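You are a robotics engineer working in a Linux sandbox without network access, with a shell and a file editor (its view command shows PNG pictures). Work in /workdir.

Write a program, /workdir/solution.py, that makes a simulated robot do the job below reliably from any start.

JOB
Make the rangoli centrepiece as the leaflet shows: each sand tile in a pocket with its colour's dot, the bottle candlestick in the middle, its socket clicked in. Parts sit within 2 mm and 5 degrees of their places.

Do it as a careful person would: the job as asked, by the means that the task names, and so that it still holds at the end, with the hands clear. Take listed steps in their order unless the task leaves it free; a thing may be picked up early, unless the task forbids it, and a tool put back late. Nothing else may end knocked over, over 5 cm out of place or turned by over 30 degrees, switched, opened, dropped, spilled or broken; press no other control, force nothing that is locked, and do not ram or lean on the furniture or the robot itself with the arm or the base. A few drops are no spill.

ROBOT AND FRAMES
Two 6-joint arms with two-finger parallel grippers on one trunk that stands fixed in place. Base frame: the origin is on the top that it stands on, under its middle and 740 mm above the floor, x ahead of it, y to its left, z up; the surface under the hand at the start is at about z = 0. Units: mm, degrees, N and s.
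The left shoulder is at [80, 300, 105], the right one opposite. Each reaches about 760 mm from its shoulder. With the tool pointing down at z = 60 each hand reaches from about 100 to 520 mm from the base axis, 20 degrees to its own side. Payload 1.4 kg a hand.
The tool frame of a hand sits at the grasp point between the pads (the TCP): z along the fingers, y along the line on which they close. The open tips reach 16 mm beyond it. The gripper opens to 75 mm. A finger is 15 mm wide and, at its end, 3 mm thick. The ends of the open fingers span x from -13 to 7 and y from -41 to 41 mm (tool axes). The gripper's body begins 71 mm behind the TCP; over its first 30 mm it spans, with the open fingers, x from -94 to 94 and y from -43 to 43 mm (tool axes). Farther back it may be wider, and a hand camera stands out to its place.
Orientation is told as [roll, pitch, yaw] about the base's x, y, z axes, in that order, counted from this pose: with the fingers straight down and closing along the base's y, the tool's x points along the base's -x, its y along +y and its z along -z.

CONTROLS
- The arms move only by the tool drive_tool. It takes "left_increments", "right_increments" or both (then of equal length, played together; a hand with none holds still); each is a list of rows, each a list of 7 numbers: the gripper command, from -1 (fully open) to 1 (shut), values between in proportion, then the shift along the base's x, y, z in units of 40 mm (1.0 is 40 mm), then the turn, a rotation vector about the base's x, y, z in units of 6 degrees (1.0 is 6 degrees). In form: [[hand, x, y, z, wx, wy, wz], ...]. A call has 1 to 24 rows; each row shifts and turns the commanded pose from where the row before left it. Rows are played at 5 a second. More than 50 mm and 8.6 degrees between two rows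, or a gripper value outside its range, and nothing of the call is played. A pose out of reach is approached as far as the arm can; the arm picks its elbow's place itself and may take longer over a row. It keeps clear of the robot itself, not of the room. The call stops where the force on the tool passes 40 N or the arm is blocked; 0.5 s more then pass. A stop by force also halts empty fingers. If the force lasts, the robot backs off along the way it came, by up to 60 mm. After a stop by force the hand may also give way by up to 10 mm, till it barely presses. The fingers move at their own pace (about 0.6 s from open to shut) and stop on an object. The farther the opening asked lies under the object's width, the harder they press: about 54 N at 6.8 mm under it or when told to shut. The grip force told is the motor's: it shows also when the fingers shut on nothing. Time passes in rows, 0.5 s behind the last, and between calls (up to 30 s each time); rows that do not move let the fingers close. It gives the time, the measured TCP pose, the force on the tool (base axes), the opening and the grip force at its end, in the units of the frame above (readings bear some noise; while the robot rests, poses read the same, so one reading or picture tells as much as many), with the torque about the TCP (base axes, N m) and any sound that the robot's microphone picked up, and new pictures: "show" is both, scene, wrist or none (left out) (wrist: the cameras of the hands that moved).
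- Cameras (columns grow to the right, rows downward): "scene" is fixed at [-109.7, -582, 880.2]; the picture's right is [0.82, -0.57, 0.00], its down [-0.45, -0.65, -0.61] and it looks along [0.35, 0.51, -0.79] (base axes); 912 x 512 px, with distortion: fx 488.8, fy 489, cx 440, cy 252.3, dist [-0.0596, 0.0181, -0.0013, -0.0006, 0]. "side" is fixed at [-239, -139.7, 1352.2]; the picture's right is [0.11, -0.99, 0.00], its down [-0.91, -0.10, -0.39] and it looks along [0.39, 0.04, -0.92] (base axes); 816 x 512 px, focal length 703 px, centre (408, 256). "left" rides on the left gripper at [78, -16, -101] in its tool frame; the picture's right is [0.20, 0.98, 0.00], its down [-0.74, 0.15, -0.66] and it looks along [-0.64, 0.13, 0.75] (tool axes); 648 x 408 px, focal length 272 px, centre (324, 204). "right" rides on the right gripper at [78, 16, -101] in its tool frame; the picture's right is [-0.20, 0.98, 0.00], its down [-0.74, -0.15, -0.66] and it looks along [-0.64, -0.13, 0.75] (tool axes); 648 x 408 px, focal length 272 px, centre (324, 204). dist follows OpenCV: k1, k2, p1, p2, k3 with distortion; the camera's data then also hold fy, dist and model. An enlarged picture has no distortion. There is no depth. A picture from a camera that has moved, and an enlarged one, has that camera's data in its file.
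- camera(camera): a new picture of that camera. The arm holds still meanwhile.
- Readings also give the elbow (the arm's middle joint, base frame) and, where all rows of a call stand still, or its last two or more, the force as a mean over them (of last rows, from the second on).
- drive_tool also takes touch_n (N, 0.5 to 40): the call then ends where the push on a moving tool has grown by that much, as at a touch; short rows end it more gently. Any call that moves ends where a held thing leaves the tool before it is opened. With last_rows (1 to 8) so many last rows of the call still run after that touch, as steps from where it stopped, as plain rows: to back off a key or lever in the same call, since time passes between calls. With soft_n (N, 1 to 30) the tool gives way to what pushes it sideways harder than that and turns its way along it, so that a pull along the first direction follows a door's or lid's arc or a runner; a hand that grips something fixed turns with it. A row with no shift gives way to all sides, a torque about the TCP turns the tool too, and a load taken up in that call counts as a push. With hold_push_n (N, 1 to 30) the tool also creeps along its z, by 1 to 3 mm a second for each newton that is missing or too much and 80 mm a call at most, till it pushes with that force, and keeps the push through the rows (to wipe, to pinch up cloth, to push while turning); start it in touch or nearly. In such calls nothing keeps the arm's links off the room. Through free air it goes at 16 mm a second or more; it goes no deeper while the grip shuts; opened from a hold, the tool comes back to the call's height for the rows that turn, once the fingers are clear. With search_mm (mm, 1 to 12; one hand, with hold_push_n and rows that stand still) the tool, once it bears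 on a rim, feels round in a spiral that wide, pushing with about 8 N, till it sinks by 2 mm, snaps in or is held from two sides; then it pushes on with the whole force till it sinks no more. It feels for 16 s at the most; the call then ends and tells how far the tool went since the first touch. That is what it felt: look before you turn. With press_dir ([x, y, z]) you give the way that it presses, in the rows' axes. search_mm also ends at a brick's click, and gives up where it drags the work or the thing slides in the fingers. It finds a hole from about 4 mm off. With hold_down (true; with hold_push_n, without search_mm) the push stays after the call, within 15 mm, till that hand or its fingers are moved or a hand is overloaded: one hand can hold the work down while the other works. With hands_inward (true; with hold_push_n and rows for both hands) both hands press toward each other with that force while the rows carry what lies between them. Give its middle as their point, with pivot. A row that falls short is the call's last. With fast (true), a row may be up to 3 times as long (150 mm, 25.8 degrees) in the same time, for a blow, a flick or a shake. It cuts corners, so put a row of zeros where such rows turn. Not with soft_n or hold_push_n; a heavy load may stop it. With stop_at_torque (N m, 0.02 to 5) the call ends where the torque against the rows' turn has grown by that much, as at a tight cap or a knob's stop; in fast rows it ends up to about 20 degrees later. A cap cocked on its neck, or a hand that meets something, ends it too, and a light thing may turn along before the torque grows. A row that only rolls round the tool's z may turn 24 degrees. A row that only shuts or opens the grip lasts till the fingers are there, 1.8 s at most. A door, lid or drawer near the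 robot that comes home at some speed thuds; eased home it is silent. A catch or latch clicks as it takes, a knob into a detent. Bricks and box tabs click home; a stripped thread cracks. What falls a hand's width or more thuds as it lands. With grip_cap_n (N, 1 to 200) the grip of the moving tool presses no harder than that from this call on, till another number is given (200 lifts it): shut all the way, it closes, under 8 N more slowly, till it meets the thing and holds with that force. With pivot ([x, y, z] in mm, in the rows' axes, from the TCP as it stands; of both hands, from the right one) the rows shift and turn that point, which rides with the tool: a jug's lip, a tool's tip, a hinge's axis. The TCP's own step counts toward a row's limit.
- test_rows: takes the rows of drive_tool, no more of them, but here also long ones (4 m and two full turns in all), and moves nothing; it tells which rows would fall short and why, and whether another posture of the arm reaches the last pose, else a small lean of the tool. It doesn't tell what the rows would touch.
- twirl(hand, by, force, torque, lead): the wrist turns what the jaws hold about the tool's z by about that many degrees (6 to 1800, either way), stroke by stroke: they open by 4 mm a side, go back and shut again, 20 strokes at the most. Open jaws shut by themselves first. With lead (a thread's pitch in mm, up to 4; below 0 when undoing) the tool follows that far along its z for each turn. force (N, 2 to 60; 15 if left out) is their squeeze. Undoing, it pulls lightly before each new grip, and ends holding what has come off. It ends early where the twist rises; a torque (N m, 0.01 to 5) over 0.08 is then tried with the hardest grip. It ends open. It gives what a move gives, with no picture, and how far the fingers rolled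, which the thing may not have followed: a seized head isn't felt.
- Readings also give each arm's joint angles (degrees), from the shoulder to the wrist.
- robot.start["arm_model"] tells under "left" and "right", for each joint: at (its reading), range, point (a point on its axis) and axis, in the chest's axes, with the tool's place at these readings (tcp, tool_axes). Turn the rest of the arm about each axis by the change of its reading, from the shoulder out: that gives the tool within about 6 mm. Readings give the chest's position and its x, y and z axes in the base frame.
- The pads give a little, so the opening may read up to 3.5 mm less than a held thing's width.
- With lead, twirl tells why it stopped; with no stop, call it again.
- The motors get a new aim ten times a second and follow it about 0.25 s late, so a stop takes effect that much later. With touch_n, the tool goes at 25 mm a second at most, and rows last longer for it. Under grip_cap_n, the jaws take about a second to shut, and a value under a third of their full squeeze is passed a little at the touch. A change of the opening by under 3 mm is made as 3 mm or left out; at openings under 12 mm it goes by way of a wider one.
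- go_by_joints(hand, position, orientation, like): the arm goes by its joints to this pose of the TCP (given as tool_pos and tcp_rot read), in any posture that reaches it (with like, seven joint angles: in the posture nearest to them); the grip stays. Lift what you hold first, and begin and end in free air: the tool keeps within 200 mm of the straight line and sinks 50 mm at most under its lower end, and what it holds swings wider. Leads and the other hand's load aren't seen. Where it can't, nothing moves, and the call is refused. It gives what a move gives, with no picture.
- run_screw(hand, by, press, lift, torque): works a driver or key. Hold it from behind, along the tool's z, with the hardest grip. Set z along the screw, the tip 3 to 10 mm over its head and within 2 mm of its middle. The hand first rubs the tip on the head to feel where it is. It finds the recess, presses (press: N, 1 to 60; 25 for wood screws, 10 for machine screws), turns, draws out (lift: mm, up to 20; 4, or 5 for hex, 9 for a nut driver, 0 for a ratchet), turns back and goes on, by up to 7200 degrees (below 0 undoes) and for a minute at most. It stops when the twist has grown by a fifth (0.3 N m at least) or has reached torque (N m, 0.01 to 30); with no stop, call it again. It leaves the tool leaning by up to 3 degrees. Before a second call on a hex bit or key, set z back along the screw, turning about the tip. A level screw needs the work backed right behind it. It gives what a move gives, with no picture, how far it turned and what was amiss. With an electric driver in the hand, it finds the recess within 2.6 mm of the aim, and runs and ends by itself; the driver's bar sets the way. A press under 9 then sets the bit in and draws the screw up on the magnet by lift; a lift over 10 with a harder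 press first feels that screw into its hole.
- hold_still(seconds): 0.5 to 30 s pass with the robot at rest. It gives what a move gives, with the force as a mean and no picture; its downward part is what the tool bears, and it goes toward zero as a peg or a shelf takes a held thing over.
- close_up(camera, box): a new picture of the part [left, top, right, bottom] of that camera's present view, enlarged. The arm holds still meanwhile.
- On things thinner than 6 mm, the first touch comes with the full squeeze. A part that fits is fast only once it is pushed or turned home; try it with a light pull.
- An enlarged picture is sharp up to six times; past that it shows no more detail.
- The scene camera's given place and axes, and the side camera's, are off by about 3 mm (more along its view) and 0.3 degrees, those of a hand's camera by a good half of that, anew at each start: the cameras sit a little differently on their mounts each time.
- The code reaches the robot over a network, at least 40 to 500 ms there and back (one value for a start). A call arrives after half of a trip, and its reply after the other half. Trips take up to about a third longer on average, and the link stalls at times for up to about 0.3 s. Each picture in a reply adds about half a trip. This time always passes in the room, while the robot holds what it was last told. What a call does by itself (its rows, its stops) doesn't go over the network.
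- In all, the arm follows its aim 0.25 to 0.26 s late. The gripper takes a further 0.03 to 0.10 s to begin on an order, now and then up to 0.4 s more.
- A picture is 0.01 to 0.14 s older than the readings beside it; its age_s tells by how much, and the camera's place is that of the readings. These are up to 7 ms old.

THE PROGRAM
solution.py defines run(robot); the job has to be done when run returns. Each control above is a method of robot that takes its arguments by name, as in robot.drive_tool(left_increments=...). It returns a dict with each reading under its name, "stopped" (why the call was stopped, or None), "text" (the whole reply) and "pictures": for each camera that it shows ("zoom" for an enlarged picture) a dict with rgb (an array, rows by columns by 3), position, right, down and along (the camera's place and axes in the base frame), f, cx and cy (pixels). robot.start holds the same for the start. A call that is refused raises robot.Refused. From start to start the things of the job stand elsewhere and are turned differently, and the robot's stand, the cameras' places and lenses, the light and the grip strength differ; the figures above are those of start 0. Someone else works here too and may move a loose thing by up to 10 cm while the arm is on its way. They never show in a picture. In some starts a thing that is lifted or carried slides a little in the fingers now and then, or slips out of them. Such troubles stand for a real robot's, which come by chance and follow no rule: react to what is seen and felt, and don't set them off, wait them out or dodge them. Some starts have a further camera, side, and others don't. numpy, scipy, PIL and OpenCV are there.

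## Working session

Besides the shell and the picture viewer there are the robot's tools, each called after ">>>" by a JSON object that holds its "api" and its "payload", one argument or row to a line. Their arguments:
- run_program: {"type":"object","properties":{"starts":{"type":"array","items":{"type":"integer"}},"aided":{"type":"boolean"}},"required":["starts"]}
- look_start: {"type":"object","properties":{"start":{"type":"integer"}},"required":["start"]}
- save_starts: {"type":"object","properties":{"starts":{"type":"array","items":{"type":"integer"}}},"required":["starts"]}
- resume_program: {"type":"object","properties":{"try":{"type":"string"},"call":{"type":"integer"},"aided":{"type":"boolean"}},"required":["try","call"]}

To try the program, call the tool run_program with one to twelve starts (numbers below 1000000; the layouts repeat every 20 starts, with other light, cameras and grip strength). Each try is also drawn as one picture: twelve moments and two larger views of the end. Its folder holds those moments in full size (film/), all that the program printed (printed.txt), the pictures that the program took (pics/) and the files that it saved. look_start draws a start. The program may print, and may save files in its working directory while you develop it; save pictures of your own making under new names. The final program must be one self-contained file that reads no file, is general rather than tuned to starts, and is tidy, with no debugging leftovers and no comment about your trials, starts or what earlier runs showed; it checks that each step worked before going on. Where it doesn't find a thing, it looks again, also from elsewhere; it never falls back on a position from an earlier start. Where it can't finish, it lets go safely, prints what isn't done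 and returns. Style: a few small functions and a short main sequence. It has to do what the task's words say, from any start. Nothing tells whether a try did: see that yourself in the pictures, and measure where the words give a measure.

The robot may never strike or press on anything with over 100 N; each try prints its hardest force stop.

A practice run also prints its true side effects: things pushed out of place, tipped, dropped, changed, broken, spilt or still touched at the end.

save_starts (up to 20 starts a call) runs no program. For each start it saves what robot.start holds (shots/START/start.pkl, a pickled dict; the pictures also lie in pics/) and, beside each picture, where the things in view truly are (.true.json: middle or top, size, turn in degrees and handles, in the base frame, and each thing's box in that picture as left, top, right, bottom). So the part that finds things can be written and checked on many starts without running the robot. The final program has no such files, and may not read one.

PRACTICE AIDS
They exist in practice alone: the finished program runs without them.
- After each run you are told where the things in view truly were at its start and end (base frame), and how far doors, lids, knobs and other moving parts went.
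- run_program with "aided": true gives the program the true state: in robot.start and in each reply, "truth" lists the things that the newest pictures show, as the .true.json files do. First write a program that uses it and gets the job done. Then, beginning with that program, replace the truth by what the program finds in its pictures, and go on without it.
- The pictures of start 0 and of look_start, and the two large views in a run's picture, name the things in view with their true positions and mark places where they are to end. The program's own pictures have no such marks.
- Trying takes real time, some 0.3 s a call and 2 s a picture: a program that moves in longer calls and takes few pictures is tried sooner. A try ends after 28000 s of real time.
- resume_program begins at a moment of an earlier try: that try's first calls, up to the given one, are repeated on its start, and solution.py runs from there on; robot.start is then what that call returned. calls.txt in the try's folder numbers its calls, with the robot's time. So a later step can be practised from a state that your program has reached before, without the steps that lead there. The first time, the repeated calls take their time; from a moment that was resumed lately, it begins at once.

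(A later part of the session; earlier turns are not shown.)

```bash
cd /workdir; cat > summ.py <<'E'
import json,glob,os,pickle
for s in range(20):
    if not os.path.exists(f'shots/{s}'): continue
    seen={}
    for f in glob.glob(f'shots/{s}/pics/*.true.json'):
        for t in json.load(open(f))['things']:
            seen[(t['name'],tuple(t['centre']))]=t
    d=pickle.load(open(f'shots/{s}/start.pkl','rb'))
    print('==',s,list(d['pictures']),d['pictures']['scene']['position'],d['pictures']['scene']['f'],d['pictures']['scene']['rgb'].shape,d['left_tool_pos'],d['right_tool_pos'], d['arm_model']['left']['point'][0], d['pictures']['left']['f'])
    for k in sorted(seen):
        t=seen[k]; print('  ',t['name'],t['centre'],t['size'],t['yaw'],t['tilt'],t['foot_top_z'])
E
python3 summ.py
```

```text
== 0 ['scene', 'right', 'left', 'side'] [-109.7 -582.   880.2] 488.8 (512, 912, 3) [398.9, 298.1, 131.8] [398.3, -297.9, 131.0] [60.0, 300.0, -40.9] 271.5
   blue diamond tile [179.0, 269.0, 9.0] [40.0, 24.0, 18.0] -105.0 0 [0.0, 18.0]
   blue diamond tile [362.0, 92.0, 15.0] [40.0, 24.0, 18.0] 179.0 0 [6.0, 24.0]
   blue diamond tile [441.0, 161.0, 15.0] [40.0, 24.0, 18.0] 6.0 0 [6.0, 24.0]
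   drip dish [224.0, -480.0, 12.0] [56.0, 56.0, 11.0] 138.0 0 [6.0, 17.0]
   orange neck ring [471.0, -424.0, 6.0] [46.0, 46.0, 12.0] -1.0 0 [0.0, 12.0]
   rangoli slate [241.0, -96.0, 10.0] [248.0, 248.0, 20.0] 93.0 0 [0.0, 20.0]
   red petal tile [257.0, 219.0, 15.0] [56.0, 30.0, 18.0] -8.0 0 [6.0, 24.0]
   red petal tile [320.0, 281.0, 15.0] [56.0, 30.0, 18.0] -29.0 0 [6.0, 24.0]
   red petal tile [441.0, 219.0, 15.0] [56.0, 30.0, 18.0] 9.0 0 [6.0, 24.0]
   striped stubby bottle [344.0, -362.0, 81.0] [54.0, 54.0, 150.0] -106.0 0 [6.0, 156.0]
   white diamond tile [189.0, 199.0, 9.0] [40.0, 24.0, 18.0] 113.0 0 [0.0, 18.0]
   white diamond tile [257.0, 161.0, 15.0] [40.0, 24.0, 18.0] 3.0 0 [6.0, 24.0]
   white diamond tile [419.0, 271.0, 15.0] [40.0, 24.0, 18.0] -8.0 0 [6.0, 24.0]
   yellow petal tile [288.0, 96.0, 15.0] [56.0, 30.0, 18.0] -10.0 0 [6.0, 24.0]
   yellow petal tile [336.0, 154.0, 15.0] [56.0, 30.0, 18.0] 28.0 0 [6.0, 24.0]
   yellow petal tile [441.0, 103.0, 15.0] [56.0, 30.0, 18.0] -8.0 0 [6.0, 24.0]
== 1 ['scene', 'right', 'left', 'side'] [-102.8 1587.  1485.1] 671.5 (512, 912, 3) [397.6, 298.0, 131.3] [399.1, -298.2, 130.5] [60.0, 300.0, -40.9] 271.5
   blue diamond tile [339.0, 78.0, 15.0] [40.0, 24.0, 18.0] -173.0 0 [6.0, 24.0]
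   blue diamond tile [349.0, 219.0, 15.0] [40.0, 24.0, 18.0] 6.0 0 [6.0, 24.0]
   blue diamond tile [470.0, 7.0, 9.0] [40.0, 24.0, 18.0] 100.0 0 [0.0, 18.0]
   drip dish [230.0, -464.0, 12.0] [56.0, 56.0, 11.0] -165.0 0 [6.0, 17.0]
   orange neck ring [266.0, -357.0, 12.0] [46.0, 46.0, 12.0] 23.0 0 [6.0, 18.0]
   rangoli slate [244.0, -106.0, 10.0] [248.0, 248.0, 20.0] 88.0 0 [0.0, 20.0]
   red petal tile [180.0, 122.0, 9.0] [56.0, 30.0, 18.0] -98.0 0 [0.0, 18.0]
   red petal tile [349.0, 277.0, 15.0] [56.0, 30.0, 18.0] 9.0 0 [6.0, 24.0]
   red petal tile [441.0, 219.0, 15.0] [56.0, 30.0, 18.0] 9.0 0 [6.0, 24.0]
   striped stubby bottle [497.0, -390.0, 75.0] [54.0, 54.0, 150.0] -123.0 0 [0.0, 150.0]
   white diamond tile [194.0, 193.0, 9.0] [40.0, 24.0, 18.0] 60.0 0 [0.0, 18.0]
   white diamond tile [257.0, 277.0, 15.0] [40.0, 24.0, 18.0] 6.0 0 [6.0, 24.0]
   white diamond tile [441.0, 277.0, 15.0] [40.0, 24.0, 18.0] -4.0 0 [6.0, 24.0]
   yellow petal tile [266.0, 115.0, 15.0] [56.0, 30.0, 18.0] 127.0 0 [6.0, 24.0]
   yellow petal tile [349.0, 161.0, 15.0] [56.0, 30.0, 18.0] 172.0 0 [6.0, 24.0]
   yellow petal tile [412.0, 92.0, 15.0] [56.0, 30.0, 18.0] -124.0 0 [6.0, 24.0]
== 2 ['scene', 'right', 'left', 'side'] [-390.6  971.  1310.1] 671.5 (512, 912, 3) [398.2, 297.9, 131.2] [397.5, -297.5, 131.2] [60.0, 300.0, -40.9] 271.5
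   blue diamond tile [194.0, 65.0, 9.0] [40.0, 24.0, 18.0] 86.0 0 [0.0, 18.0]
   blue diamond tile [356.0, 262.0, 15.0] [40.0, 24.0, 18.0] 6.0 0 [6.0, 24.0]
   blue diamond tile [448.0, 203.0, 15.0] [40.0, 24.0, 18.0] 6.0 0 [6.0, 24.0]
   drip dish [304.0, -401.0, 12.0] [56.0, 56.0, 11.0] -90.0 0 [6.0, 17.0]
   orange neck ring [324.0, -277.0, 12.0] [46.0, 46.0, 12.0] -21.0 0 [6.0, 18.0]
   rangoli slate [369.0, -57.0, 10.0] [248.0, 248.0, 20.0] 85.0 0 [0.0, 20.0]
   red petal tile [264.0, 263.0, 15.0] [56.0, 30.0, 18.0] -8.0 0 [6.0, 24.0]
   red petal tile [357.0, 320.0, 15.0] [56.0, 30.0, 18.0] 9.0 0 [6.0, 24.0]
   red petal tile [448.0, 261.0, 15.0] [56.0, 30.0, 18.0] 9.0 0 [6.0, 24.0]
   striped stubby bottle [425.0, -291.0, 81.0] [54.0, 54.0, 150.0] -90.0 0 [6.0, 156.0]
   white diamond tile [201.0, 177.0, 9.0] [40.0, 24.0, 18.0] 119.0 0 [0.0, 18.0]
   white diamond tile [265.0, 321.0, 15.0] [40.0, 24.0, 18.0] 6.0 0 [6.0, 24.0]
   white diamond tile [449.0, 319.0, 15.0] [40.0, 24.0, 18.0] -4.0 0 [6.0, 24.0]
   yellow petal tile [264.0, 147.0, 15.0] [56.0, 30.0, 18.0] 176.0 0 [6.0, 24.0]
   yellow petal tile [356.0, 204.0, 15.0] [56.0, 30.0, 18.0] 172.0 0 [6.0, 24.0]
   yellow petal tile [448.0, 145.0, 15.0] [56.0, 30.0, 18.0] -8.0 0 [6.0, 24.0]
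== 4 ['scene', 'right', 'left', 'side'] [ 592.4 -551.4  924.4] 460.7 (512, 912, 3) [398.8, 297.7, 131.1] [398.0, -298.2, 131.0] [60.0, 300.0, -40.9] 271.5
   blue diamond tile [349.0, 220.0, 15.0] [40.0, 24.0, 18.0] 10.0 0 [6.0, 24.0]
   blue diamond tile [357.0, 104.0, 15.0] [40.0, 24.0, 18.0] 7.0 0 [6.0, 24.0]
   blue diamond tile [515.0, 279.0, 9.0] [40.0, 24.0, 18.0] 58.0 0 [0.0, 18.0]
   drip dish [335.0, -439.0, 12.0] [56.0, 56.0, 11.0] 38.0 0 [6.0, 17.0]
   orange neck ring [371.0, -342.0, 12.0] [46.0, 46.0, 12.0] 1.0 0 [6.0, 18.0]
   rangoli slate [269.0, -104.0, 10.0] [248.0, 248.0, 20.0] -86.0 0 [0.0, 20.0]
   red petal tile [257.0, 214.0, 15.0] [56.0, 30.0, 18.0] -4.0 0 [6.0, 24.0]
   red petal tile [345.0, 278.0, 15.0] [56.0, 30.0, 18.0] 13.0 0 [6.0, 24.0]
   red petal tile [441.0, 226.0, 15.0] [56.0, 30.0, 18.0] 13.0 0 [6.0, 24.0]
   striped stubby bottle [498.0, -389.0, 75.0] [54.0, 54.0, 150.0] 41.0 0 [0.0, 150.0]
   white diamond tile [253.0, 272.0, 15.0] [40.0, 24.0, 18.0] 10.0 0 [6.0, 24.0]
   white diamond tile [261.0, 156.0, 15.0] [40.0, 24.0, 18.0] 7.0 0 [6.0, 24.0]
   white diamond tile [437.0, 284.0, 15.0] [40.0, 24.0, 18.0] 0.0 0 [6.0, 24.0]
   yellow petal tile [265.0, 98.0, 15.0] [56.0, 30.0, 18.0] 180.0 0 [6.0, 24.0]
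   yellow petal tile [353.0, 162.0, 15.0] [56.0, 30.0, 18.0] 176.0 0 [6.0, 24.0]
   yellow petal tile [448.0, 110.0, 15.0] [56.0, 30.0, 18.0] -4.0 0 [6.0, 24.0]
== 5 ['scene', 'right', 'left', 'side'] [ 388.1 1182.4 1291.7] 671.5 (512, 912, 3) [398.5, 297.9, 128.6] [398.2, -298.4, 130.8] [60.0, 300.0, -40.9] 271.5
   blue diamond tile [349.0, 153.0, 15.0] [40.0, 24.0, 18.0] 3.0 0 [6.0, 24.0]
   blue diamond tile [349.0, 269.0, 15.0] [40.0, 24.0, 18.0] 6.0 0 [6.0, 24.0]
   blue diamond tile [441.0, 211.0, 15.0] [40.0, 24.0, 18.0] 6.0 0 [6.0, 24.0]
   drip dish [277.0, -422.0, 12.0] [56.0, 56.0, 11.0] 138.0 0 [6.0, 17.0]
   orange neck ring [228.0, -316.0, 12.0] [46.0, 46.0, 12.0] 61.0 0 [6.0, 18.0]
   rangoli slate [342.0, -46.0, 10.0] [248.0, 248.0, 20.0] -90.0 0 [0.0, 20.0]
   red petal tile [257.0, 269.0, 15.0] [56.0, 30.0, 18.0] -8.0 0 [6.0, 24.0]
   red petal tile [363.0, 325.0, 15.0] [56.0, 30.0, 18.0] 99.0 0 [6.0, 24.0]
   red petal tile [458.0, 308.0, 15.0] [56.0, 30.0, 18.0] -54.0 0 [6.0, 24.0]
   striped stubby bottle [345.0, -267.0, 81.0] [54.0, 54.0, 150.0] -71.0 0 [6.0, 156.0]
   white diamond tile [175.0, 166.0, 9.0] [40.0, 24.0, 18.0] -76.0 0 [0.0, 18.0]
   white diamond tile [191.0, 231.0, 9.0] [40.0, 24.0, 18.0] -122.0 0 [0.0, 18.0]
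   white diamond tile [519.0, 199.0, 9.0] [40.0, 24.0, 18.0] 91.0 0 [0.0, 18.0]
   yellow petal tile [257.0, 153.0, 15.0] [56.0, 30.0, 18.0] 176.0 0 [6.0, 24.0]
   yellow petal tile [265.0, 332.0, 15.0] [56.0, 30.0, 18.0] 83.0 0 [6.0, 24.0]
   yellow petal tile [441.0, 153.0, 15.0] [56.0, 30.0, 18.0] -8.0 0 [6.0, 24.0]
== 6 ['scene', 'right', 'left', 'side'] [-220.2 1091.5 1328.2] 671.5 (512, 912, 3) [398.2, 297.9, 132.3] [399.8, -298.0, 130.1] [60.0, 300.0, -40.9] 271.5
   blue diamond tile [332.0, 128.0, 15.0] [40.0, 24.0, 18.0] 148.0 0 [6.0, 24.0]
   blue diamond tile [351.0, 261.0, 15.0] [40.0, 24.0, 18.0] 4.0 0 [6.0, 24.0]
   blue diamond tile [441.0, 200.0, 15.0] [40.0, 24.0, 18.0] 4.0 0 [6.0, 24.0]
   drip dish [473.0, -371.0, 6.0] [56.0, 56.0, 11.0] 128.0 0 [0.0, 11.0]
   orange neck ring [245.0, -301.0, 12.0] [46.0, 46.0, 12.0] -33.0 0 [6.0, 18.0]
   rangoli slate [288.0, -57.0, 10.0] [248.0, 248.0, 20.0] -96.0 0 [0.0, 20.0]
   red petal tile [259.0, 264.0, 15.0] [56.0, 30.0, 18.0] -10.0 0 [6.0, 24.0]
   red petal tile [353.0, 319.0, 15.0] [56.0, 30.0, 18.0] 7.0 0 [6.0, 24.0]
   red petal tile [443.0, 258.0, 15.0] [56.0, 30.0, 18.0] 7.0 0 [6.0, 24.0]
   striped stubby bottle [341.0, -342.0, 81.0] [54.0, 54.0, 150.0] 90.0 0 [6.0, 156.0]
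   white diamond tile [257.0, 206.0, 15.0] [40.0, 24.0, 18.0] 1.0 0 [6.0, 24.0]
   white diamond tile [261.0, 322.0, 15.0] [40.0, 24.0, 18.0] 4.0 0 [6.0, 24.0]
   white diamond tile [445.0, 316.0, 15.0] [40.0, 24.0, 18.0] -6.0 0 [6.0, 24.0]
   yellow petal tile [255.0, 148.0, 15.0] [56.0, 30.0, 18.0] 174.0 0 [6.0, 24.0]
   yellow petal tile [338.0, 190.0, 15.0] [56.0, 30.0, 18.0] 6.0 0 [6.0, 24.0]
   yellow petal tile [457.0, 124.0, 15.0] [56.0, 30.0, 18.0] 6.0 0 [6.0, 24.0]
== 7 ['scene', 'right', 'left', 'side'] [-174.2  318.4  857.1] 598.3 (512, 912, 3) [398.7, 298.0, 132.6] [397.1, -298.0, 131.5] [60.0, 300.0, -40.9] 271.5
   blue diamond tile [349.0, 3.0, 15.0] [40.0, 24.0, 18.0] 3.0 0 [6.0, 24.0]
   blue diamond tile [349.0, 119.0, 15.0] [40.0, 24.0, 18.0] 6.0 0 [6.0, 24.0]
   blue diamond tile [486.0, -75.0, 9.0] [40.0, 24.0, 18.0] 133.0 0 [0.0, 18.0]
   drip dish [250.0, -586.0, 12.0] [56.0, 56.0, 11.0] -92.0 0 [6.0, 17.0]
   orange neck ring [233.0, -486.0, 12.0] [46.0, 46.0, 12.0] 133.0 0 [6.0, 18.0]
   rangoli slate [322.0, -228.0, 10.0] [248.0, 248.0, 20.0] -89.0 0 [0.0, 20.0]
   red petal tile [257.0, 119.0, 15.0] [56.0, 30.0, 18.0] -8.0 0 [6.0, 24.0]
   red petal tile [349.0, 177.0, 15.0] [56.0, 30.0, 18.0] 9.0 0 [6.0, 24.0]
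   red petal tile [441.0, 119.0, 15.0] [56.0, 30.0, 18.0] 9.0 0 [6.0, 24.0]
   striped stubby bottle [516.0, -509.0, 75.0] [54.0, 54.0, 150.0] -118.0 0 [0.0, 150.0]
   white diamond tile [257.0, 177.0, 15.0] [40.0, 24.0, 18.0] 6.0 0 [6.0, 24.0]
   white diamond tile [264.0, 36.0, 15.0] [40.0, 24.0, 18.0] 120.0 0 [6.0, 24.0]
   white diamond tile [441.0, 177.0, 15.0] [40.0, 24.0, 18.0] -4.0 0 [6.0, 24.0]
   yellow petal tile [238.0, -19.0, 15.0] [56.0, 30.0, 18.0] 174.0 0 [6.0, 24.0]
   yellow petal tile [349.0, 61.0, 15.0] [56.0, 30.0, 18.0] 172.0 0 [6.0, 24.0]
   yellow petal tile [441.0, 3.0, 15.0] [56.0, 30.0, 18.0] -8.0 0 [6.0, 24.0]
== 8 ['scene', 'right', 'left', 'side'] [-151.2  443.5  830. ] 665.1 (512, 912, 3) [397.8, 298.0, 131.2] [399.4, -297.8, 130.4] [60.0, 300.0, -40.9] 271.5
   blue diamond tile [347.0, 9.0, 15.0] [40.0, 24.0, 18.0] 29.0 0 [6.0, 24.0]
   blue diamond tile [441.0, 61.0, 15.0] [40.0, 24.0, 18.0] 6.0 0 [6.0, 24.0]
   blue diamond tile [473.0, -100.0, 9.0] [40.0, 24.0, 18.0] -174.0 0 [0.0, 18.0]
   drip dish [303.0, -587.0, 12.0] [56.0, 56.0, 11.0] -75.0 0 [6.0, 17.0]
   orange neck ring [262.0, -458.0, 12.0] [46.0, 46.0, 12.0] -92.0 0 [6.0, 18.0]
   rangoli slate [275.0, -218.0, 10.0] [248.0, 248.0, 20.0] 87.0 0 [0.0, 20.0]
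   red petal tile [257.0, 119.0, 15.0] [56.0, 30.0, 18.0] -8.0 0 [6.0, 24.0]
   red petal tile [337.0, 134.0, 15.0] [56.0, 30.0, 18.0] -83.0 0 [6.0, 24.0]
   red petal tile [447.0, 140.0, 15.0] [56.0, 30.0, 18.0] 89.0 0 [6.0, 24.0]
   striped stubby bottle [379.0, -501.0, 81.0] [54.0, 54.0, 150.0] -24.0 0 [6.0, 156.0]
   white diamond tile [144.0, 84.0, 9.0] [40.0, 24.0, 18.0] -103.0 0 [0.0, 18.0]
   white diamond tile [235.0, 181.0, 15.0] [40.0, 24.0, 18.0] 94.0 0 [6.0, 24.0]
   white diamond tile [257.0, 61.0, 15.0] [40.0, 24.0, 18.0] 3.0 0 [6.0, 24.0]
   yellow petal tile [265.0, 10.0, 15.0] [56.0, 30.0, 18.0] 22.0 0 [6.0, 24.0]
   yellow petal tile [349.0, 61.0, 15.0] [56.0, 30.0, 18.0] 172.0 0 [6.0, 24.0]
   yellow petal tile [427.0, -2.0, 15.0] [56.0, 30.0, 18.0] 75.0 0 [6.0, 24.0]
== 9 ['scene', 'right', 'left', 'side'] [ 565.8 -606.4  892.6] 472.1 (512, 912, 3) [399.2, 297.7, 119.9] [397.3, -298.1, 131.8] [60.0, 300.0, -40.9] 271.5
   blue diamond tile [321.0, 216.0, 15.0] [40.0, 24.0, 18.0] 54.0 0 [6.0, 24.0]
   blue diamond tile [349.0, 103.0, 15.0] [40.0, 24.0, 18.0] 3.0 0 [6.0, 24.0]
   blue diamond tile [471.0, -2.0, 9.0] [40.0, 24.0, 18.0] 147.0 0 [0.0, 18.0]
   drip dish [294.0, -480.0, 12.0] [56.0, 56.0, 11.0] -179.0 0 [6.0, 17.0]
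   orange neck ring [223.0, -379.0, 12.0] [46.0, 46.0, 12.0] -26.0 0 [6.0, 18.0]
   rangoli slate [290.0, -115.0, 10.0] [248.0, 248.0, 20.0] -87.0 0 [0.0, 20.0]
   red petal tile [238.0, 224.0, 15.0] [56.0, 30.0, 18.0] -22.0 0 [6.0, 24.0]
   red petal tile [349.0, 277.0, 15.0] [56.0, 30.0, 18.0] 9.0 0 [6.0, 24.0]
   red petal tile [467.0, 212.0, 15.0] [56.0, 30.0, 18.0] 136.0 0 [6.0, 24.0]
   striped stubby bottle [387.0, -409.0, 81.0] [54.0, 54.0, 150.0] -28.0 0 [6.0, 156.0]
   white diamond tile [257.0, 161.0, 15.0] [40.0, 24.0, 18.0] 3.0 0 [6.0, 24.0]
   white diamond tile [257.0, 277.0, 15.0] [40.0, 24.0, 18.0] 6.0 0 [6.0, 24.0]
   white diamond tile [441.0, 277.0, 15.0] [40.0, 24.0, 18.0] -4.0 0 [6.0, 24.0]
   yellow petal tile [257.0, 103.0, 15.0] [56.0, 30.0, 18.0] 176.0 0 [6.0, 24.0]
   yellow petal tile [349.0, 161.0, 15.0] [56.0, 30.0, 18.0] 172.0 0 [6.0, 24.0]
   yellow petal tile [430.0, 96.0, 15.0] [56.0, 30.0, 18.0] 35.0 0 [6.0, 24.0]
== 10 ['scene', 'right', 'left', 'side'] [ 613.7 -521.4  902.6] 501.5 (512, 912, 3) [399.2, 297.7, 120.0] [397.0, -298.1, 131.9] [60.0, 300.0, -40.9] 271.5
   blue diamond tile [317.0, 93.0, 15.0] [40.0, 24.0, 18.0] 102.0 0 [6.0, 24.0]
   blue diamond tile [349.0, 219.0, 15.0] [40.0, 24.0, 18.0] 6.0 0 [6.0, 24.0]
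   blue diamond tile [441.0, 161.0, 15.0] [40.0, 24.0, 18.0] 6.0 0 [6.0, 24.0]
   drip dish [306.0, -472.0, 12.0] [56.0, 56.0, 11.0] 90.0 0 [6.0, 17.0]
   orange neck ring [222.0, -322.0, 12.0] [46.0, 46.0, 12.0] -93.0 0 [6.0, 18.0]
   rangoli slate [266.0, -120.0, 10.0] [248.0, 248.0, 20.0] 4.0 0 [0.0, 20.0]
   red petal tile [263.0, 264.0, 15.0] [56.0, 30.0, 18.0] -45.0 0 [6.0, 24.0]
   red petal tile [349.0, 277.0, 15.0] [56.0, 30.0, 18.0] 9.0 0 [6.0, 24.0]
   red petal tile [454.0, -6.0, 9.0] [56.0, 30.0, 18.0] 34.0 0 [0.0, 18.0]
   striped stubby bottle [369.0, -364.0, 81.0] [54.0, 54.0, 150.0] -99.0 0 [6.0, 156.0]
   white diamond tile [190.0, 248.0, 9.0] [40.0, 24.0, 18.0] 93.0 0 [0.0, 18.0]
   white diamond tile [441.0, 277.0, 15.0] [40.0, 24.0, 18.0] -4.0 0 [6.0, 24.0]
   white diamond tile [478.0, 212.0, 15.0] [40.0, 24.0, 18.0] 132.0 0 [6.0, 24.0]
   yellow petal tile [257.0, 103.0, 15.0] [56.0, 30.0, 18.0] 176.0 0 [6.0, 24.0]
   yellow petal tile [321.0, 169.0, 15.0] [56.0, 30.0, 18.0] 19.0 0 [6.0, 24.0]
   yellow petal tile [418.0, 97.0, 15.0] [56.0, 30.0, 18.0] 135.0 0 [6.0, 24.0]
== 11 ['scene', 'right', 'left', 'side'] [227.8 971.4 852.3] 671.5 (512, 912, 3) [399.2, 298.1, 123.1] [397.4, -298.2, 131.0] [60.0, 300.0, -40.9] 271.5
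   blue diamond tile [307.0, 219.0, 15.0] [40.0, 24.0, 18.0] 4.0 0 [6.0, 24.0]
   blue diamond tile [332.0, 108.0, 15.0] [40.0, 24.0, 18.0] 33.0 0 [6.0, 24.0]
   blue diamond tile [371.0, 167.0, 15.0] [40.0, 24.0, 18.0] -163.0 0 [6.0, 24.0]
   drip dish [232.0, -476.0, 12.0] [56.0, 56.0, 11.0] 52.0 0 [6.0, 17.0]
   orange neck ring [157.0, -345.0, 12.0] [46.0, 46.0, 12.0] 165.0 0 [6.0, 18.0]
   rangoli slate [227.0, -99.0, 10.0] [248.0, 248.0, 20.0] -91.0 0 [0.0, 20.0]
   red petal tile [215.0, 222.0, 15.0] [56.0, 30.0, 18.0] -10.0 0 [6.0, 24.0]
   red petal tile [309.0, 277.0, 15.0] [56.0, 30.0, 18.0] 7.0 0 [6.0, 24.0]
   red petal tile [399.0, 215.0, 15.0] [56.0, 30.0, 18.0] 7.0 0 [6.0, 24.0]
   striped stubby bottle [309.0, -346.0, 81.0] [54.0, 54.0, 150.0] -91.0 0 [6.0, 156.0]
   white diamond tile [141.0, 170.0, 9.0] [40.0, 24.0, 18.0] -96.0 0 [0.0, 18.0]
   white diamond tile [217.0, 280.0, 15.0] [40.0, 24.0, 18.0] 4.0 0 [6.0, 24.0]
   white diamond tile [401.0, 273.0, 15.0] [40.0, 24.0, 18.0] -6.0 0 [6.0, 24.0]
   yellow petal tile [217.0, 128.0, 15.0] [56.0, 30.0, 18.0] 47.0 0 [6.0, 24.0]
   yellow petal tile [305.0, 161.0, 15.0] [56.0, 30.0, 18.0] 170.0 0 [6.0, 24.0]
   yellow petal tile [422.0, 81.0, 15.0] [56.0, 30.0, 18.0] 11.0 0 [6.0, 24.0]
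== 12 ['scene', 'right', 'left', 'side'] [-187.6 -589.9  834.1] 524.5 (512, 912, 3) [398.1, 298.5, 132.3] [399.3, -298.0, 130.2] [60.0, 300.0, -40.9] 271.5
   blue diamond tile [223.0, 163.0, 15.0] [40.0, 24.0, 18.0] 131.0 0 [6.0, 24.0]
   blue diamond tile [305.0, 99.0, 15.0] [40.0, 24.0, 18.0] 30.0 0 [6.0, 24.0]
   blue diamond tile [430.0, 174.0, 15.0] [40.0, 24.0, 18.0] -52.0 0 [6.0, 24.0]
   drip dish [222.0, -459.0, 12.0] [56.0, 56.0, 11.0] 99.0 0 [6.0, 17.0]
   orange neck ring [435.0, -312.0, 6.0] [46.0, 46.0, 12.0] 157.0 0 [0.0, 12.0]
   rangoli slate [275.0, -105.0, 10.0] [248.0, 248.0, 20.0] -90.0 0 [0.0, 20.0]
   red petal tile [298.0, 202.0, 15.0] [56.0, 30.0, 18.0] -136.0 0 [6.0, 24.0]
   red petal tile [303.0, 283.0, 15.0] [56.0, 30.0, 18.0] 8.0 0 [6.0, 24.0]
   red petal tile [372.0, 223.0, 15.0] [56.0, 30.0, 18.0] -99.0 0 [6.0, 24.0]
   striped stubby bottle [304.0, -336.0, 81.0] [54.0, 54.0, 150.0] -84.0 0 [6.0, 156.0]
   white diamond tile [428.0, 231.0, 15.0] [40.0, 24.0, 18.0] -143.0 0 [6.0, 24.0]
   white diamond tile [438.0, 285.0, 15.0] [40.0, 24.0, 18.0] -92.0 0 [6.0, 24.0]
   white diamond tile [443.0, 19.0, 9.0] [40.0, 24.0, 18.0] 27.0 0 [0.0, 18.0]
   yellow petal tile [149.0, 3.0, 9.0] [56.0, 30.0, 18.0] -108.0 0 [0.0, 18.0]
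   yellow petal tile [237.0, 94.0, 15.0] [56.0, 30.0, 18.0] 136.0 0 [6.0, 24.0]
   yellow petal tile [392.0, 108.0, 15.0] [56.0, 30.0, 18.0] -9.0 0 [6.0, 24.0]
== 13 ['scene', 'right', 'left', 'side'] [  22.  1164.2 1296.7] 671.5 (512, 912, 3) [399.2, 297.7, 116.2] [306.5, -298.0, 130.6] [60.0, 300.0, -40.9] 271.5
   blue diamond tile [326.0, 127.0, 15.0] [40.0, 24.0, 18.0] 154.0 0 [6.0, 24.0]
   blue diamond tile [349.0, 269.0, 15.0] [40.0, 24.0, 18.0] 6.0 0 [6.0, 24.0]
   blue diamond tile [441.0, 211.0, 15.0] [40.0, 24.0, 18.0] 6.0 0 [6.0, 24.0]
   drip dish [241.0, -305.0, 12.0] [56.0, 56.0, 11.0] -150.0 0 [6.0, 17.0]
   orange neck ring [319.0, -254.0, 12.0] [46.0, 46.0, 12.0] 174.0 0 [6.0, 18.0]
   rangoli slate [300.0, -73.0, 10.0] [248.0, 248.0, 20.0] -87.0 0 [0.0, 20.0]
   red petal tile [257.0, 269.0, 15.0] [56.0, 30.0, 18.0] -8.0 0 [6.0, 24.0]
   red petal tile [349.0, 327.0, 15.0] [56.0, 30.0, 18.0] 9.0 0 [6.0, 24.0]
   red petal tile [441.0, 269.0, 15.0] [56.0, 30.0, 18.0] 9.0 0 [6.0, 24.0]
   striped stubby bottle [385.0, -275.0, 81.0] [54.0, 54.0, 150.0] -90.0 0 [6.0, 156.0]
   white diamond tile [190.0, 247.0, 9.0] [40.0, 24.0, 18.0] 45.0 0 [0.0, 18.0]
   white diamond tile [257.0, 327.0, 15.0] [40.0, 24.0, 18.0] 6.0 0 [6.0, 24.0]
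   white diamond tile [441.0, 327.0, 15.0] [40.0, 24.0, 18.0] -4.0 0 [6.0, 24.0]
   yellow petal tile [257.0, 153.0, 15.0] [56.0, 30.0, 18.0] 176.0 0 [6.0, 24.0]
   yellow petal tile [349.0, 211.0, 15.0] [56.0, 30.0, 18.0] 172.0 0 [6.0, 24.0]
   yellow petal tile [441.0, 153.0, 15.0] [56.0, 30.0, 18.0] -8.0 0 [6.0, 24.0]
== 14 ['scene', 'right', 'left', 'side'] [ 586.3 -538.8  901. ] 452.3 (512, 912, 3) [397.8, 297.8, 132.4] [398.4, -298.9, 130.9] [60.0, 300.0, -40.9] 271.5
   blue diamond tile [326.0, 226.0, 15.0] [40.0, 24.0, 18.0] -179.0 0 [6.0, 24.0]
   blue diamond tile [349.0, 103.0, 15.0] [40.0, 24.0, 18.0] 3.0 0 [6.0, 24.0]
   blue diamond tile [413.0, 188.0, 15.0] [40.0, 24.0, 18.0] -133.0 0 [6.0, 24.0]
   drip dish [211.0, -447.0, 12.0] [56.0, 56.0, 11.0] -134.0 0 [6.0, 17.0]
   orange neck ring [307.0, -482.0, 12.0] [46.0, 46.0, 12.0] -23.0 0 [6.0, 18.0]
   rangoli slate [298.0, -108.0, 10.0] [248.0, 248.0, 20.0] 9.0 0 [0.0, 20.0]
   red petal tile [257.0, 219.0, 15.0] [56.0, 30.0, 18.0] -8.0 0 [6.0, 24.0]
   red petal tile [322.0, 277.0, 15.0] [56.0, 30.0, 18.0] -156.0 0 [6.0, 24.0]
   red petal tile [409.0, 279.0, 15.0] [56.0, 30.0, 18.0] 9.0 0 [6.0, 24.0]
   striped stubby bottle [355.0, -351.0, 81.0] [54.0, 54.0, 150.0] -88.0 0 [6.0, 156.0]
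   white diamond tile [192.0, 228.0, 9.0] [40.0, 24.0, 18.0] -82.0 0 [0.0, 18.0]
   white diamond tile [257.0, 161.0, 15.0] [40.0, 24.0, 18.0] 3.0 0 [6.0, 24.0]
   white diamond tile [518.0, 201.0, 9.0] [40.0, 24.0, 18.0] 68.0 0 [0.0, 18.0]
   yellow petal tile [228.0, 101.0, 15.0] [56.0, 30.0, 18.0] -115.0 0 [6.0, 24.0]
   yellow petal tile [349.0, 161.0, 15.0] [56.0, 30.0, 18.0] 172.0 0 [6.0, 24.0]
   yellow petal tile [444.0, 86.0, 15.0] [56.0, 30.0, 18.0] 152.0 0 [6.0, 24.0]
== 15 ['scene', 'right', 'left', 'side'] [-320.3  805.6  840.2] 671.5 (512, 912, 3) [399.0, 298.0, 132.2] [397.3, -297.8, 131.7] [60.0, 300.0, -40.9] 271.5
   blue diamond tile [349.0, 219.0, 15.0] [40.0, 24.0, 18.0] 6.0 0 [6.0, 24.0]
   blue diamond tile [360.0, 78.0, 15.0] [40.0, 24.0, 18.0] 41.0 0 [6.0, 24.0]
   blue diamond tile [492.0, 18.0, 9.0] [40.0, 24.0, 18.0] 48.0 0 [0.0, 18.0]
   drip dish [251.0, -461.0, 12.0] [56.0, 56.0, 11.0] -40.0 0 [6.0, 17.0]
   orange neck ring [262.0, -361.0, 12.0] [46.0, 46.0, 12.0] -127.0 0 [6.0, 18.0]
   rangoli slate [290.0, -108.0, 10.0] [248.0, 248.0, 20.0] 7.0 0 [0.0, 20.0]
   red petal tile [257.0, 219.0, 15.0] [56.0, 30.0, 18.0] -8.0 0 [6.0, 24.0]
   red petal tile [349.0, 277.0, 15.0] [56.0, 30.0, 18.0] 9.0 0 [6.0, 24.0]
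   red petal tile [441.0, 219.0, 15.0] [56.0, 30.0, 18.0] 9.0 0 [6.0, 24.0]
   striped stubby bottle [352.0, -360.0, 81.0] [54.0, 54.0, 150.0] -104.0 0 [6.0, 156.0]
   white diamond tile [193.0, 79.0, 9.0] [40.0, 24.0, 18.0] -124.0 0 [0.0, 18.0]
   white diamond tile [257.0, 277.0, 15.0] [40.0, 24.0, 18.0] 6.0 0 [6.0, 24.0]
   white diamond tile [441.0, 277.0, 15.0] [40.0, 24.0, 18.0] -4.0 0 [6.0, 24.0]
   yellow petal tile [257.0, 103.0, 15.0] [56.0, 30.0, 18.0] 176.0 0 [6.0, 24.0]
   yellow petal tile [349.0, 161.0, 15.0] [56.0, 30.0, 18.0] 172.0 0 [6.0, 24.0]
   yellow petal tile [472.0, 156.0, 15.0] [56.0, 30.0, 18.0] -76.0 0 [6.0, 24.0]
== 16 ['scene', 'right', 'left', 'side'] [ 584.1 -588.8  892. ] 488.4 (512, 912, 3) [399.2, 297.9, 121.7] [400.0, -298.3, 130.2] [60.0, 300.0, -40.9] 271.5
   blue diamond tile [349.0, 219.0, 15.0] [40.0, 24.0, 18.0] 6.0 0 [6.0, 24.0]
   blue diamond tile [361.0, 45.0, 9.0] [40.0, 24.0, 18.0] 2.0 0 [0.0, 18.0]
   blue diamond tile [445.0, 171.0, 15.0] [40.0, 24.0, 18.0] -169.0 0 [6.0, 24.0]
   drip dish [239.0, -484.0, 12.0] [56.0, 56.0, 11.0] 172.0 0 [6.0, 17.0]
   orange neck ring [231.0, -367.0, 12.0] [46.0, 46.0, 12.0] -78.0 0 [6.0, 18.0]
   rangoli slate [325.0, -105.0, 10.0] [248.0, 248.0, 20.0] -90.0 0 [0.0, 20.0]
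   red petal tile [257.0, 219.0, 15.0] [56.0, 30.0, 18.0] -8.0 0 [6.0, 24.0]
   red petal tile [396.0, 285.0, 15.0] [56.0, 30.0, 18.0] -153.0 0 [6.0, 24.0]
   red petal tile [472.0, 236.0, 15.0] [56.0, 30.0, 18.0] -163.0 0 [6.0, 24.0]
   striped stubby bottle [350.0, -348.0, 81.0] [54.0, 54.0, 150.0] -78.0 0 [6.0, 156.0]
   white diamond tile [257.0, 277.0, 15.0] [40.0, 24.0, 18.0] 6.0 0 [6.0, 24.0]
   white diamond tile [381.0, 107.0, 15.0] [40.0, 24.0, 18.0] -106.0 0 [6.0, 24.0]
   white diamond tile [484.0, -1.0, 9.0] [40.0, 24.0, 18.0] 103.0 0 [0.0, 18.0]
   yellow petal tile [282.0, 103.0, 15.0] [56.0, 30.0, 18.0] -176.0 0 [6.0, 24.0]
   yellow petal tile [349.0, 161.0, 15.0] [56.0, 30.0, 18.0] 172.0 0 [6.0, 24.0]
   yellow petal tile [441.0, 103.0, 15.0] [56.0, 30.0, 18.0] -8.0 0 [6.0, 24.0]
== 17 ['scene', 'right', 'left', 'side'] [-149.5 -412.3  842.6] 593.5 (512, 912, 3) [397.8, 297.9, 131.8] [398.4, -297.6, 130.9] [60.0, 300.0, -40.9] 271.5
   blue diamond tile [314.0, 421.0, 15.0] [40.0, 24.0, 18.0] 12.0 0 [6.0, 24.0]
   blue diamond tile [325.0, 305.0, 15.0] [40.0, 24.0, 18.0] 9.0 0 [6.0, 24.0]
   blue diamond tile [411.0, 372.0, 15.0] [40.0, 24.0, 18.0] 12.0 0 [6.0, 24.0]
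   drip dish [197.0, -255.0, 12.0] [56.0, 56.0, 11.0] -87.0 0 [6.0, 17.0]
   orange neck ring [470.0, -192.0, 6.0] [46.0, 46.0, 12.0] 77.0 0 [0.0, 12.0]
   rangoli slate [231.0, 91.0, 10.0] [248.0, 248.0, 20.0] 87.0 0 [0.0, 20.0]
   red petal tile [222.0, 411.0, 15.0] [56.0, 30.0, 18.0] -2.0 0 [6.0, 24.0]
   red petal tile [308.0, 478.0, 15.0] [56.0, 30.0, 18.0] 15.0 0 [6.0, 24.0]
   red petal tile [405.0, 430.0, 15.0] [56.0, 30.0, 18.0] 15.0 0 [6.0, 24.0]
   striped stubby bottle [311.0, -134.0, 81.0] [54.0, 54.0, 150.0] -87.0 0 [6.0, 156.0]
   white diamond tile [207.0, 472.0, 15.0] [40.0, 24.0, 18.0] -23.0 0 [6.0, 24.0]
   white diamond tile [228.0, 354.0, 15.0] [40.0, 24.0, 18.0] 9.0 0 [6.0, 24.0]
   white diamond tile [489.0, 206.0, 9.0] [40.0, 24.0, 18.0] -93.0 0 [0.0, 18.0]
   yellow petal tile [234.0, 296.0, 15.0] [56.0, 30.0, 18.0] -178.0 0 [6.0, 24.0]
   yellow petal tile [320.0, 363.0, 15.0] [56.0, 30.0, 18.0] 178.0 0 [6.0, 24.0]
   yellow petal tile [417.0, 314.0, 15.0] [56.0, 30.0, 18.0] -2.0 0 [6.0, 24.0]
== 18 ['scene', 'right', 'left', 'side'] [-140.  -496.8  872.1] 639.6 (512, 912, 3) [399.1, 298.2, 121.2] [398.7, -298.7, 130.8] [60.0, 300.0, -40.9] 271.5
   blue diamond tile [349.0, 319.0, 15.0] [40.0, 24.0, 18.0] 6.0 0 [6.0, 24.0]
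   blue diamond tile [358.0, 190.0, 15.0] [40.0, 24.0, 18.0] -112.0 0 [6.0, 24.0]
   blue diamond tile [441.0, 261.0, 15.0] [40.0, 24.0, 18.0] 6.0 0 [6.0, 24.0]
   drip dish [224.0, -272.0, 12.0] [56.0, 56.0, 11.0] 58.0 0 [6.0, 17.0]
   orange neck ring [495.0, -343.0, 6.0] [46.0, 46.0, 12.0] 171.0 0 [0.0, 12.0]
   rangoli slate [236.0, -20.0, 10.0] [248.0, 248.0, 20.0] 0.0 0 [0.0, 20.0]
   red petal tile [257.0, 319.0, 15.0] [56.0, 30.0, 18.0] -8.0 0 [6.0, 24.0]
   red petal tile [349.0, 377.0, 15.0] [56.0, 30.0, 18.0] 9.0 0 [6.0, 24.0]
   red petal tile [441.0, 319.0, 15.0] [56.0, 30.0, 18.0] 9.0 0 [6.0, 24.0]
   striped stubby bottle [365.0, -251.0, 81.0] [54.0, 54.0, 150.0] -101.0 0 [6.0, 156.0]
   white diamond tile [192.0, 156.0, 9.0] [40.0, 24.0, 18.0] 107.0 0 [0.0, 18.0]
   white diamond tile [257.0, 377.0, 15.0] [40.0, 24.0, 18.0] 6.0 0 [6.0, 24.0]
   white diamond tile [422.0, 376.0, 15.0] [40.0, 24.0, 18.0] 176.0 0 [6.0, 24.0]
   yellow petal tile [258.0, 183.0, 15.0] [56.0, 30.0, 18.0] 159.0 0 [6.0, 24.0]
   yellow petal tile [349.0, 261.0, 15.0] [56.0, 30.0, 18.0] 172.0 0 [6.0, 24.0]
   yellow petal tile [441.0, 203.0, 15.0] [56.0, 30.0, 18.0] -8.0 0 [6.0, 24.0]
== 19 ['scene', 'right', 'left', 'side'] [ -8.6 642.7 803. ] 574.9 (512, 912, 3) [396.7, 297.7, 131.7] [398.7, -298.9, 130.8] [60.0, 300.0, -40.9] 271.5
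   blue diamond tile [193.0, 222.0, 9.0] [40.0, 24.0, 18.0] 92.0 0 [0.0, 18.0]
   blue diamond tile [445.0, 269.0, 15.0] [40.0, 24.0, 18.0] 6.0 0 [6.0, 24.0]
   blue diamond tile [493.0, 117.0, 9.0] [40.0, 24.0, 18.0] 96.0 0 [0.0, 18.0]
   drip dish [215.0, -278.0, 12.0] [56.0, 56.0, 11.0] 41.0 0 [6.0, 17.0]
   orange neck ring [487.0, -265.0, 6.0] [46.0, 46.0, 12.0] -3.0 0 [0.0, 12.0]
   rangoli slate [314.0, 1.0, 10.0] [248.0, 248.0, 20.0] -93.0 0 [0.0, 20.0]
   red petal tile [275.0, 326.0, 15.0] [56.0, 30.0, 18.0] -137.0 0 [6.0, 24.0]
   red petal tile [360.0, 378.0, 15.0] [56.0, 30.0, 18.0] -161.0 0 [6.0, 24.0]
   red petal tile [374.0, 215.0, 15.0] [56.0, 30.0, 18.0] -7.0 0 [6.0, 24.0]
   striped stubby bottle [370.0, -245.0, 81.0] [54.0, 54.0, 150.0] -104.0 0 [6.0, 156.0]
   white diamond tile [190.0, 356.0, 9.0] [40.0, 24.0, 18.0] -118.0 0 [0.0, 18.0]
   white diamond tile [261.0, 269.0, 15.0] [40.0, 24.0, 18.0] 3.0 0 [6.0, 24.0]
   white diamond tile [437.0, 393.0, 15.0] [40.0, 24.0, 18.0] 161.0 0 [6.0, 24.0]
   yellow petal tile [262.0, 211.0, 15.0] [56.0, 30.0, 18.0] 176.0 0 [6.0, 24.0]
   yellow petal tile [353.0, 269.0, 15.0] [56.0, 30.0, 18.0] 172.0 0 [6.0, 24.0]
   yellow petal tile [446.0, 211.0, 15.0] [56.0, 30.0, 18.0] -8.0 0 [6.0, 24.0]
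```

```bash
cd /workdir; mkdir -p v; python3 -c "
from PIL import Image
import os
ss=[s for s in range(20) if os.path.exists(f'shots/{s}')]
for k in range(0,20,4):
    W=Image.new('RGB',(1824,1024))
    for i,s in enumerate(ss[k:k+4]):
        im=Image.open(f'shots/{s}/pics/000_scene.png'); W.paste(im,((i%2)*912,(i//2)*512))
    W.save(f'v/scenes{k}.png')
"
```

```text
(no output)
```

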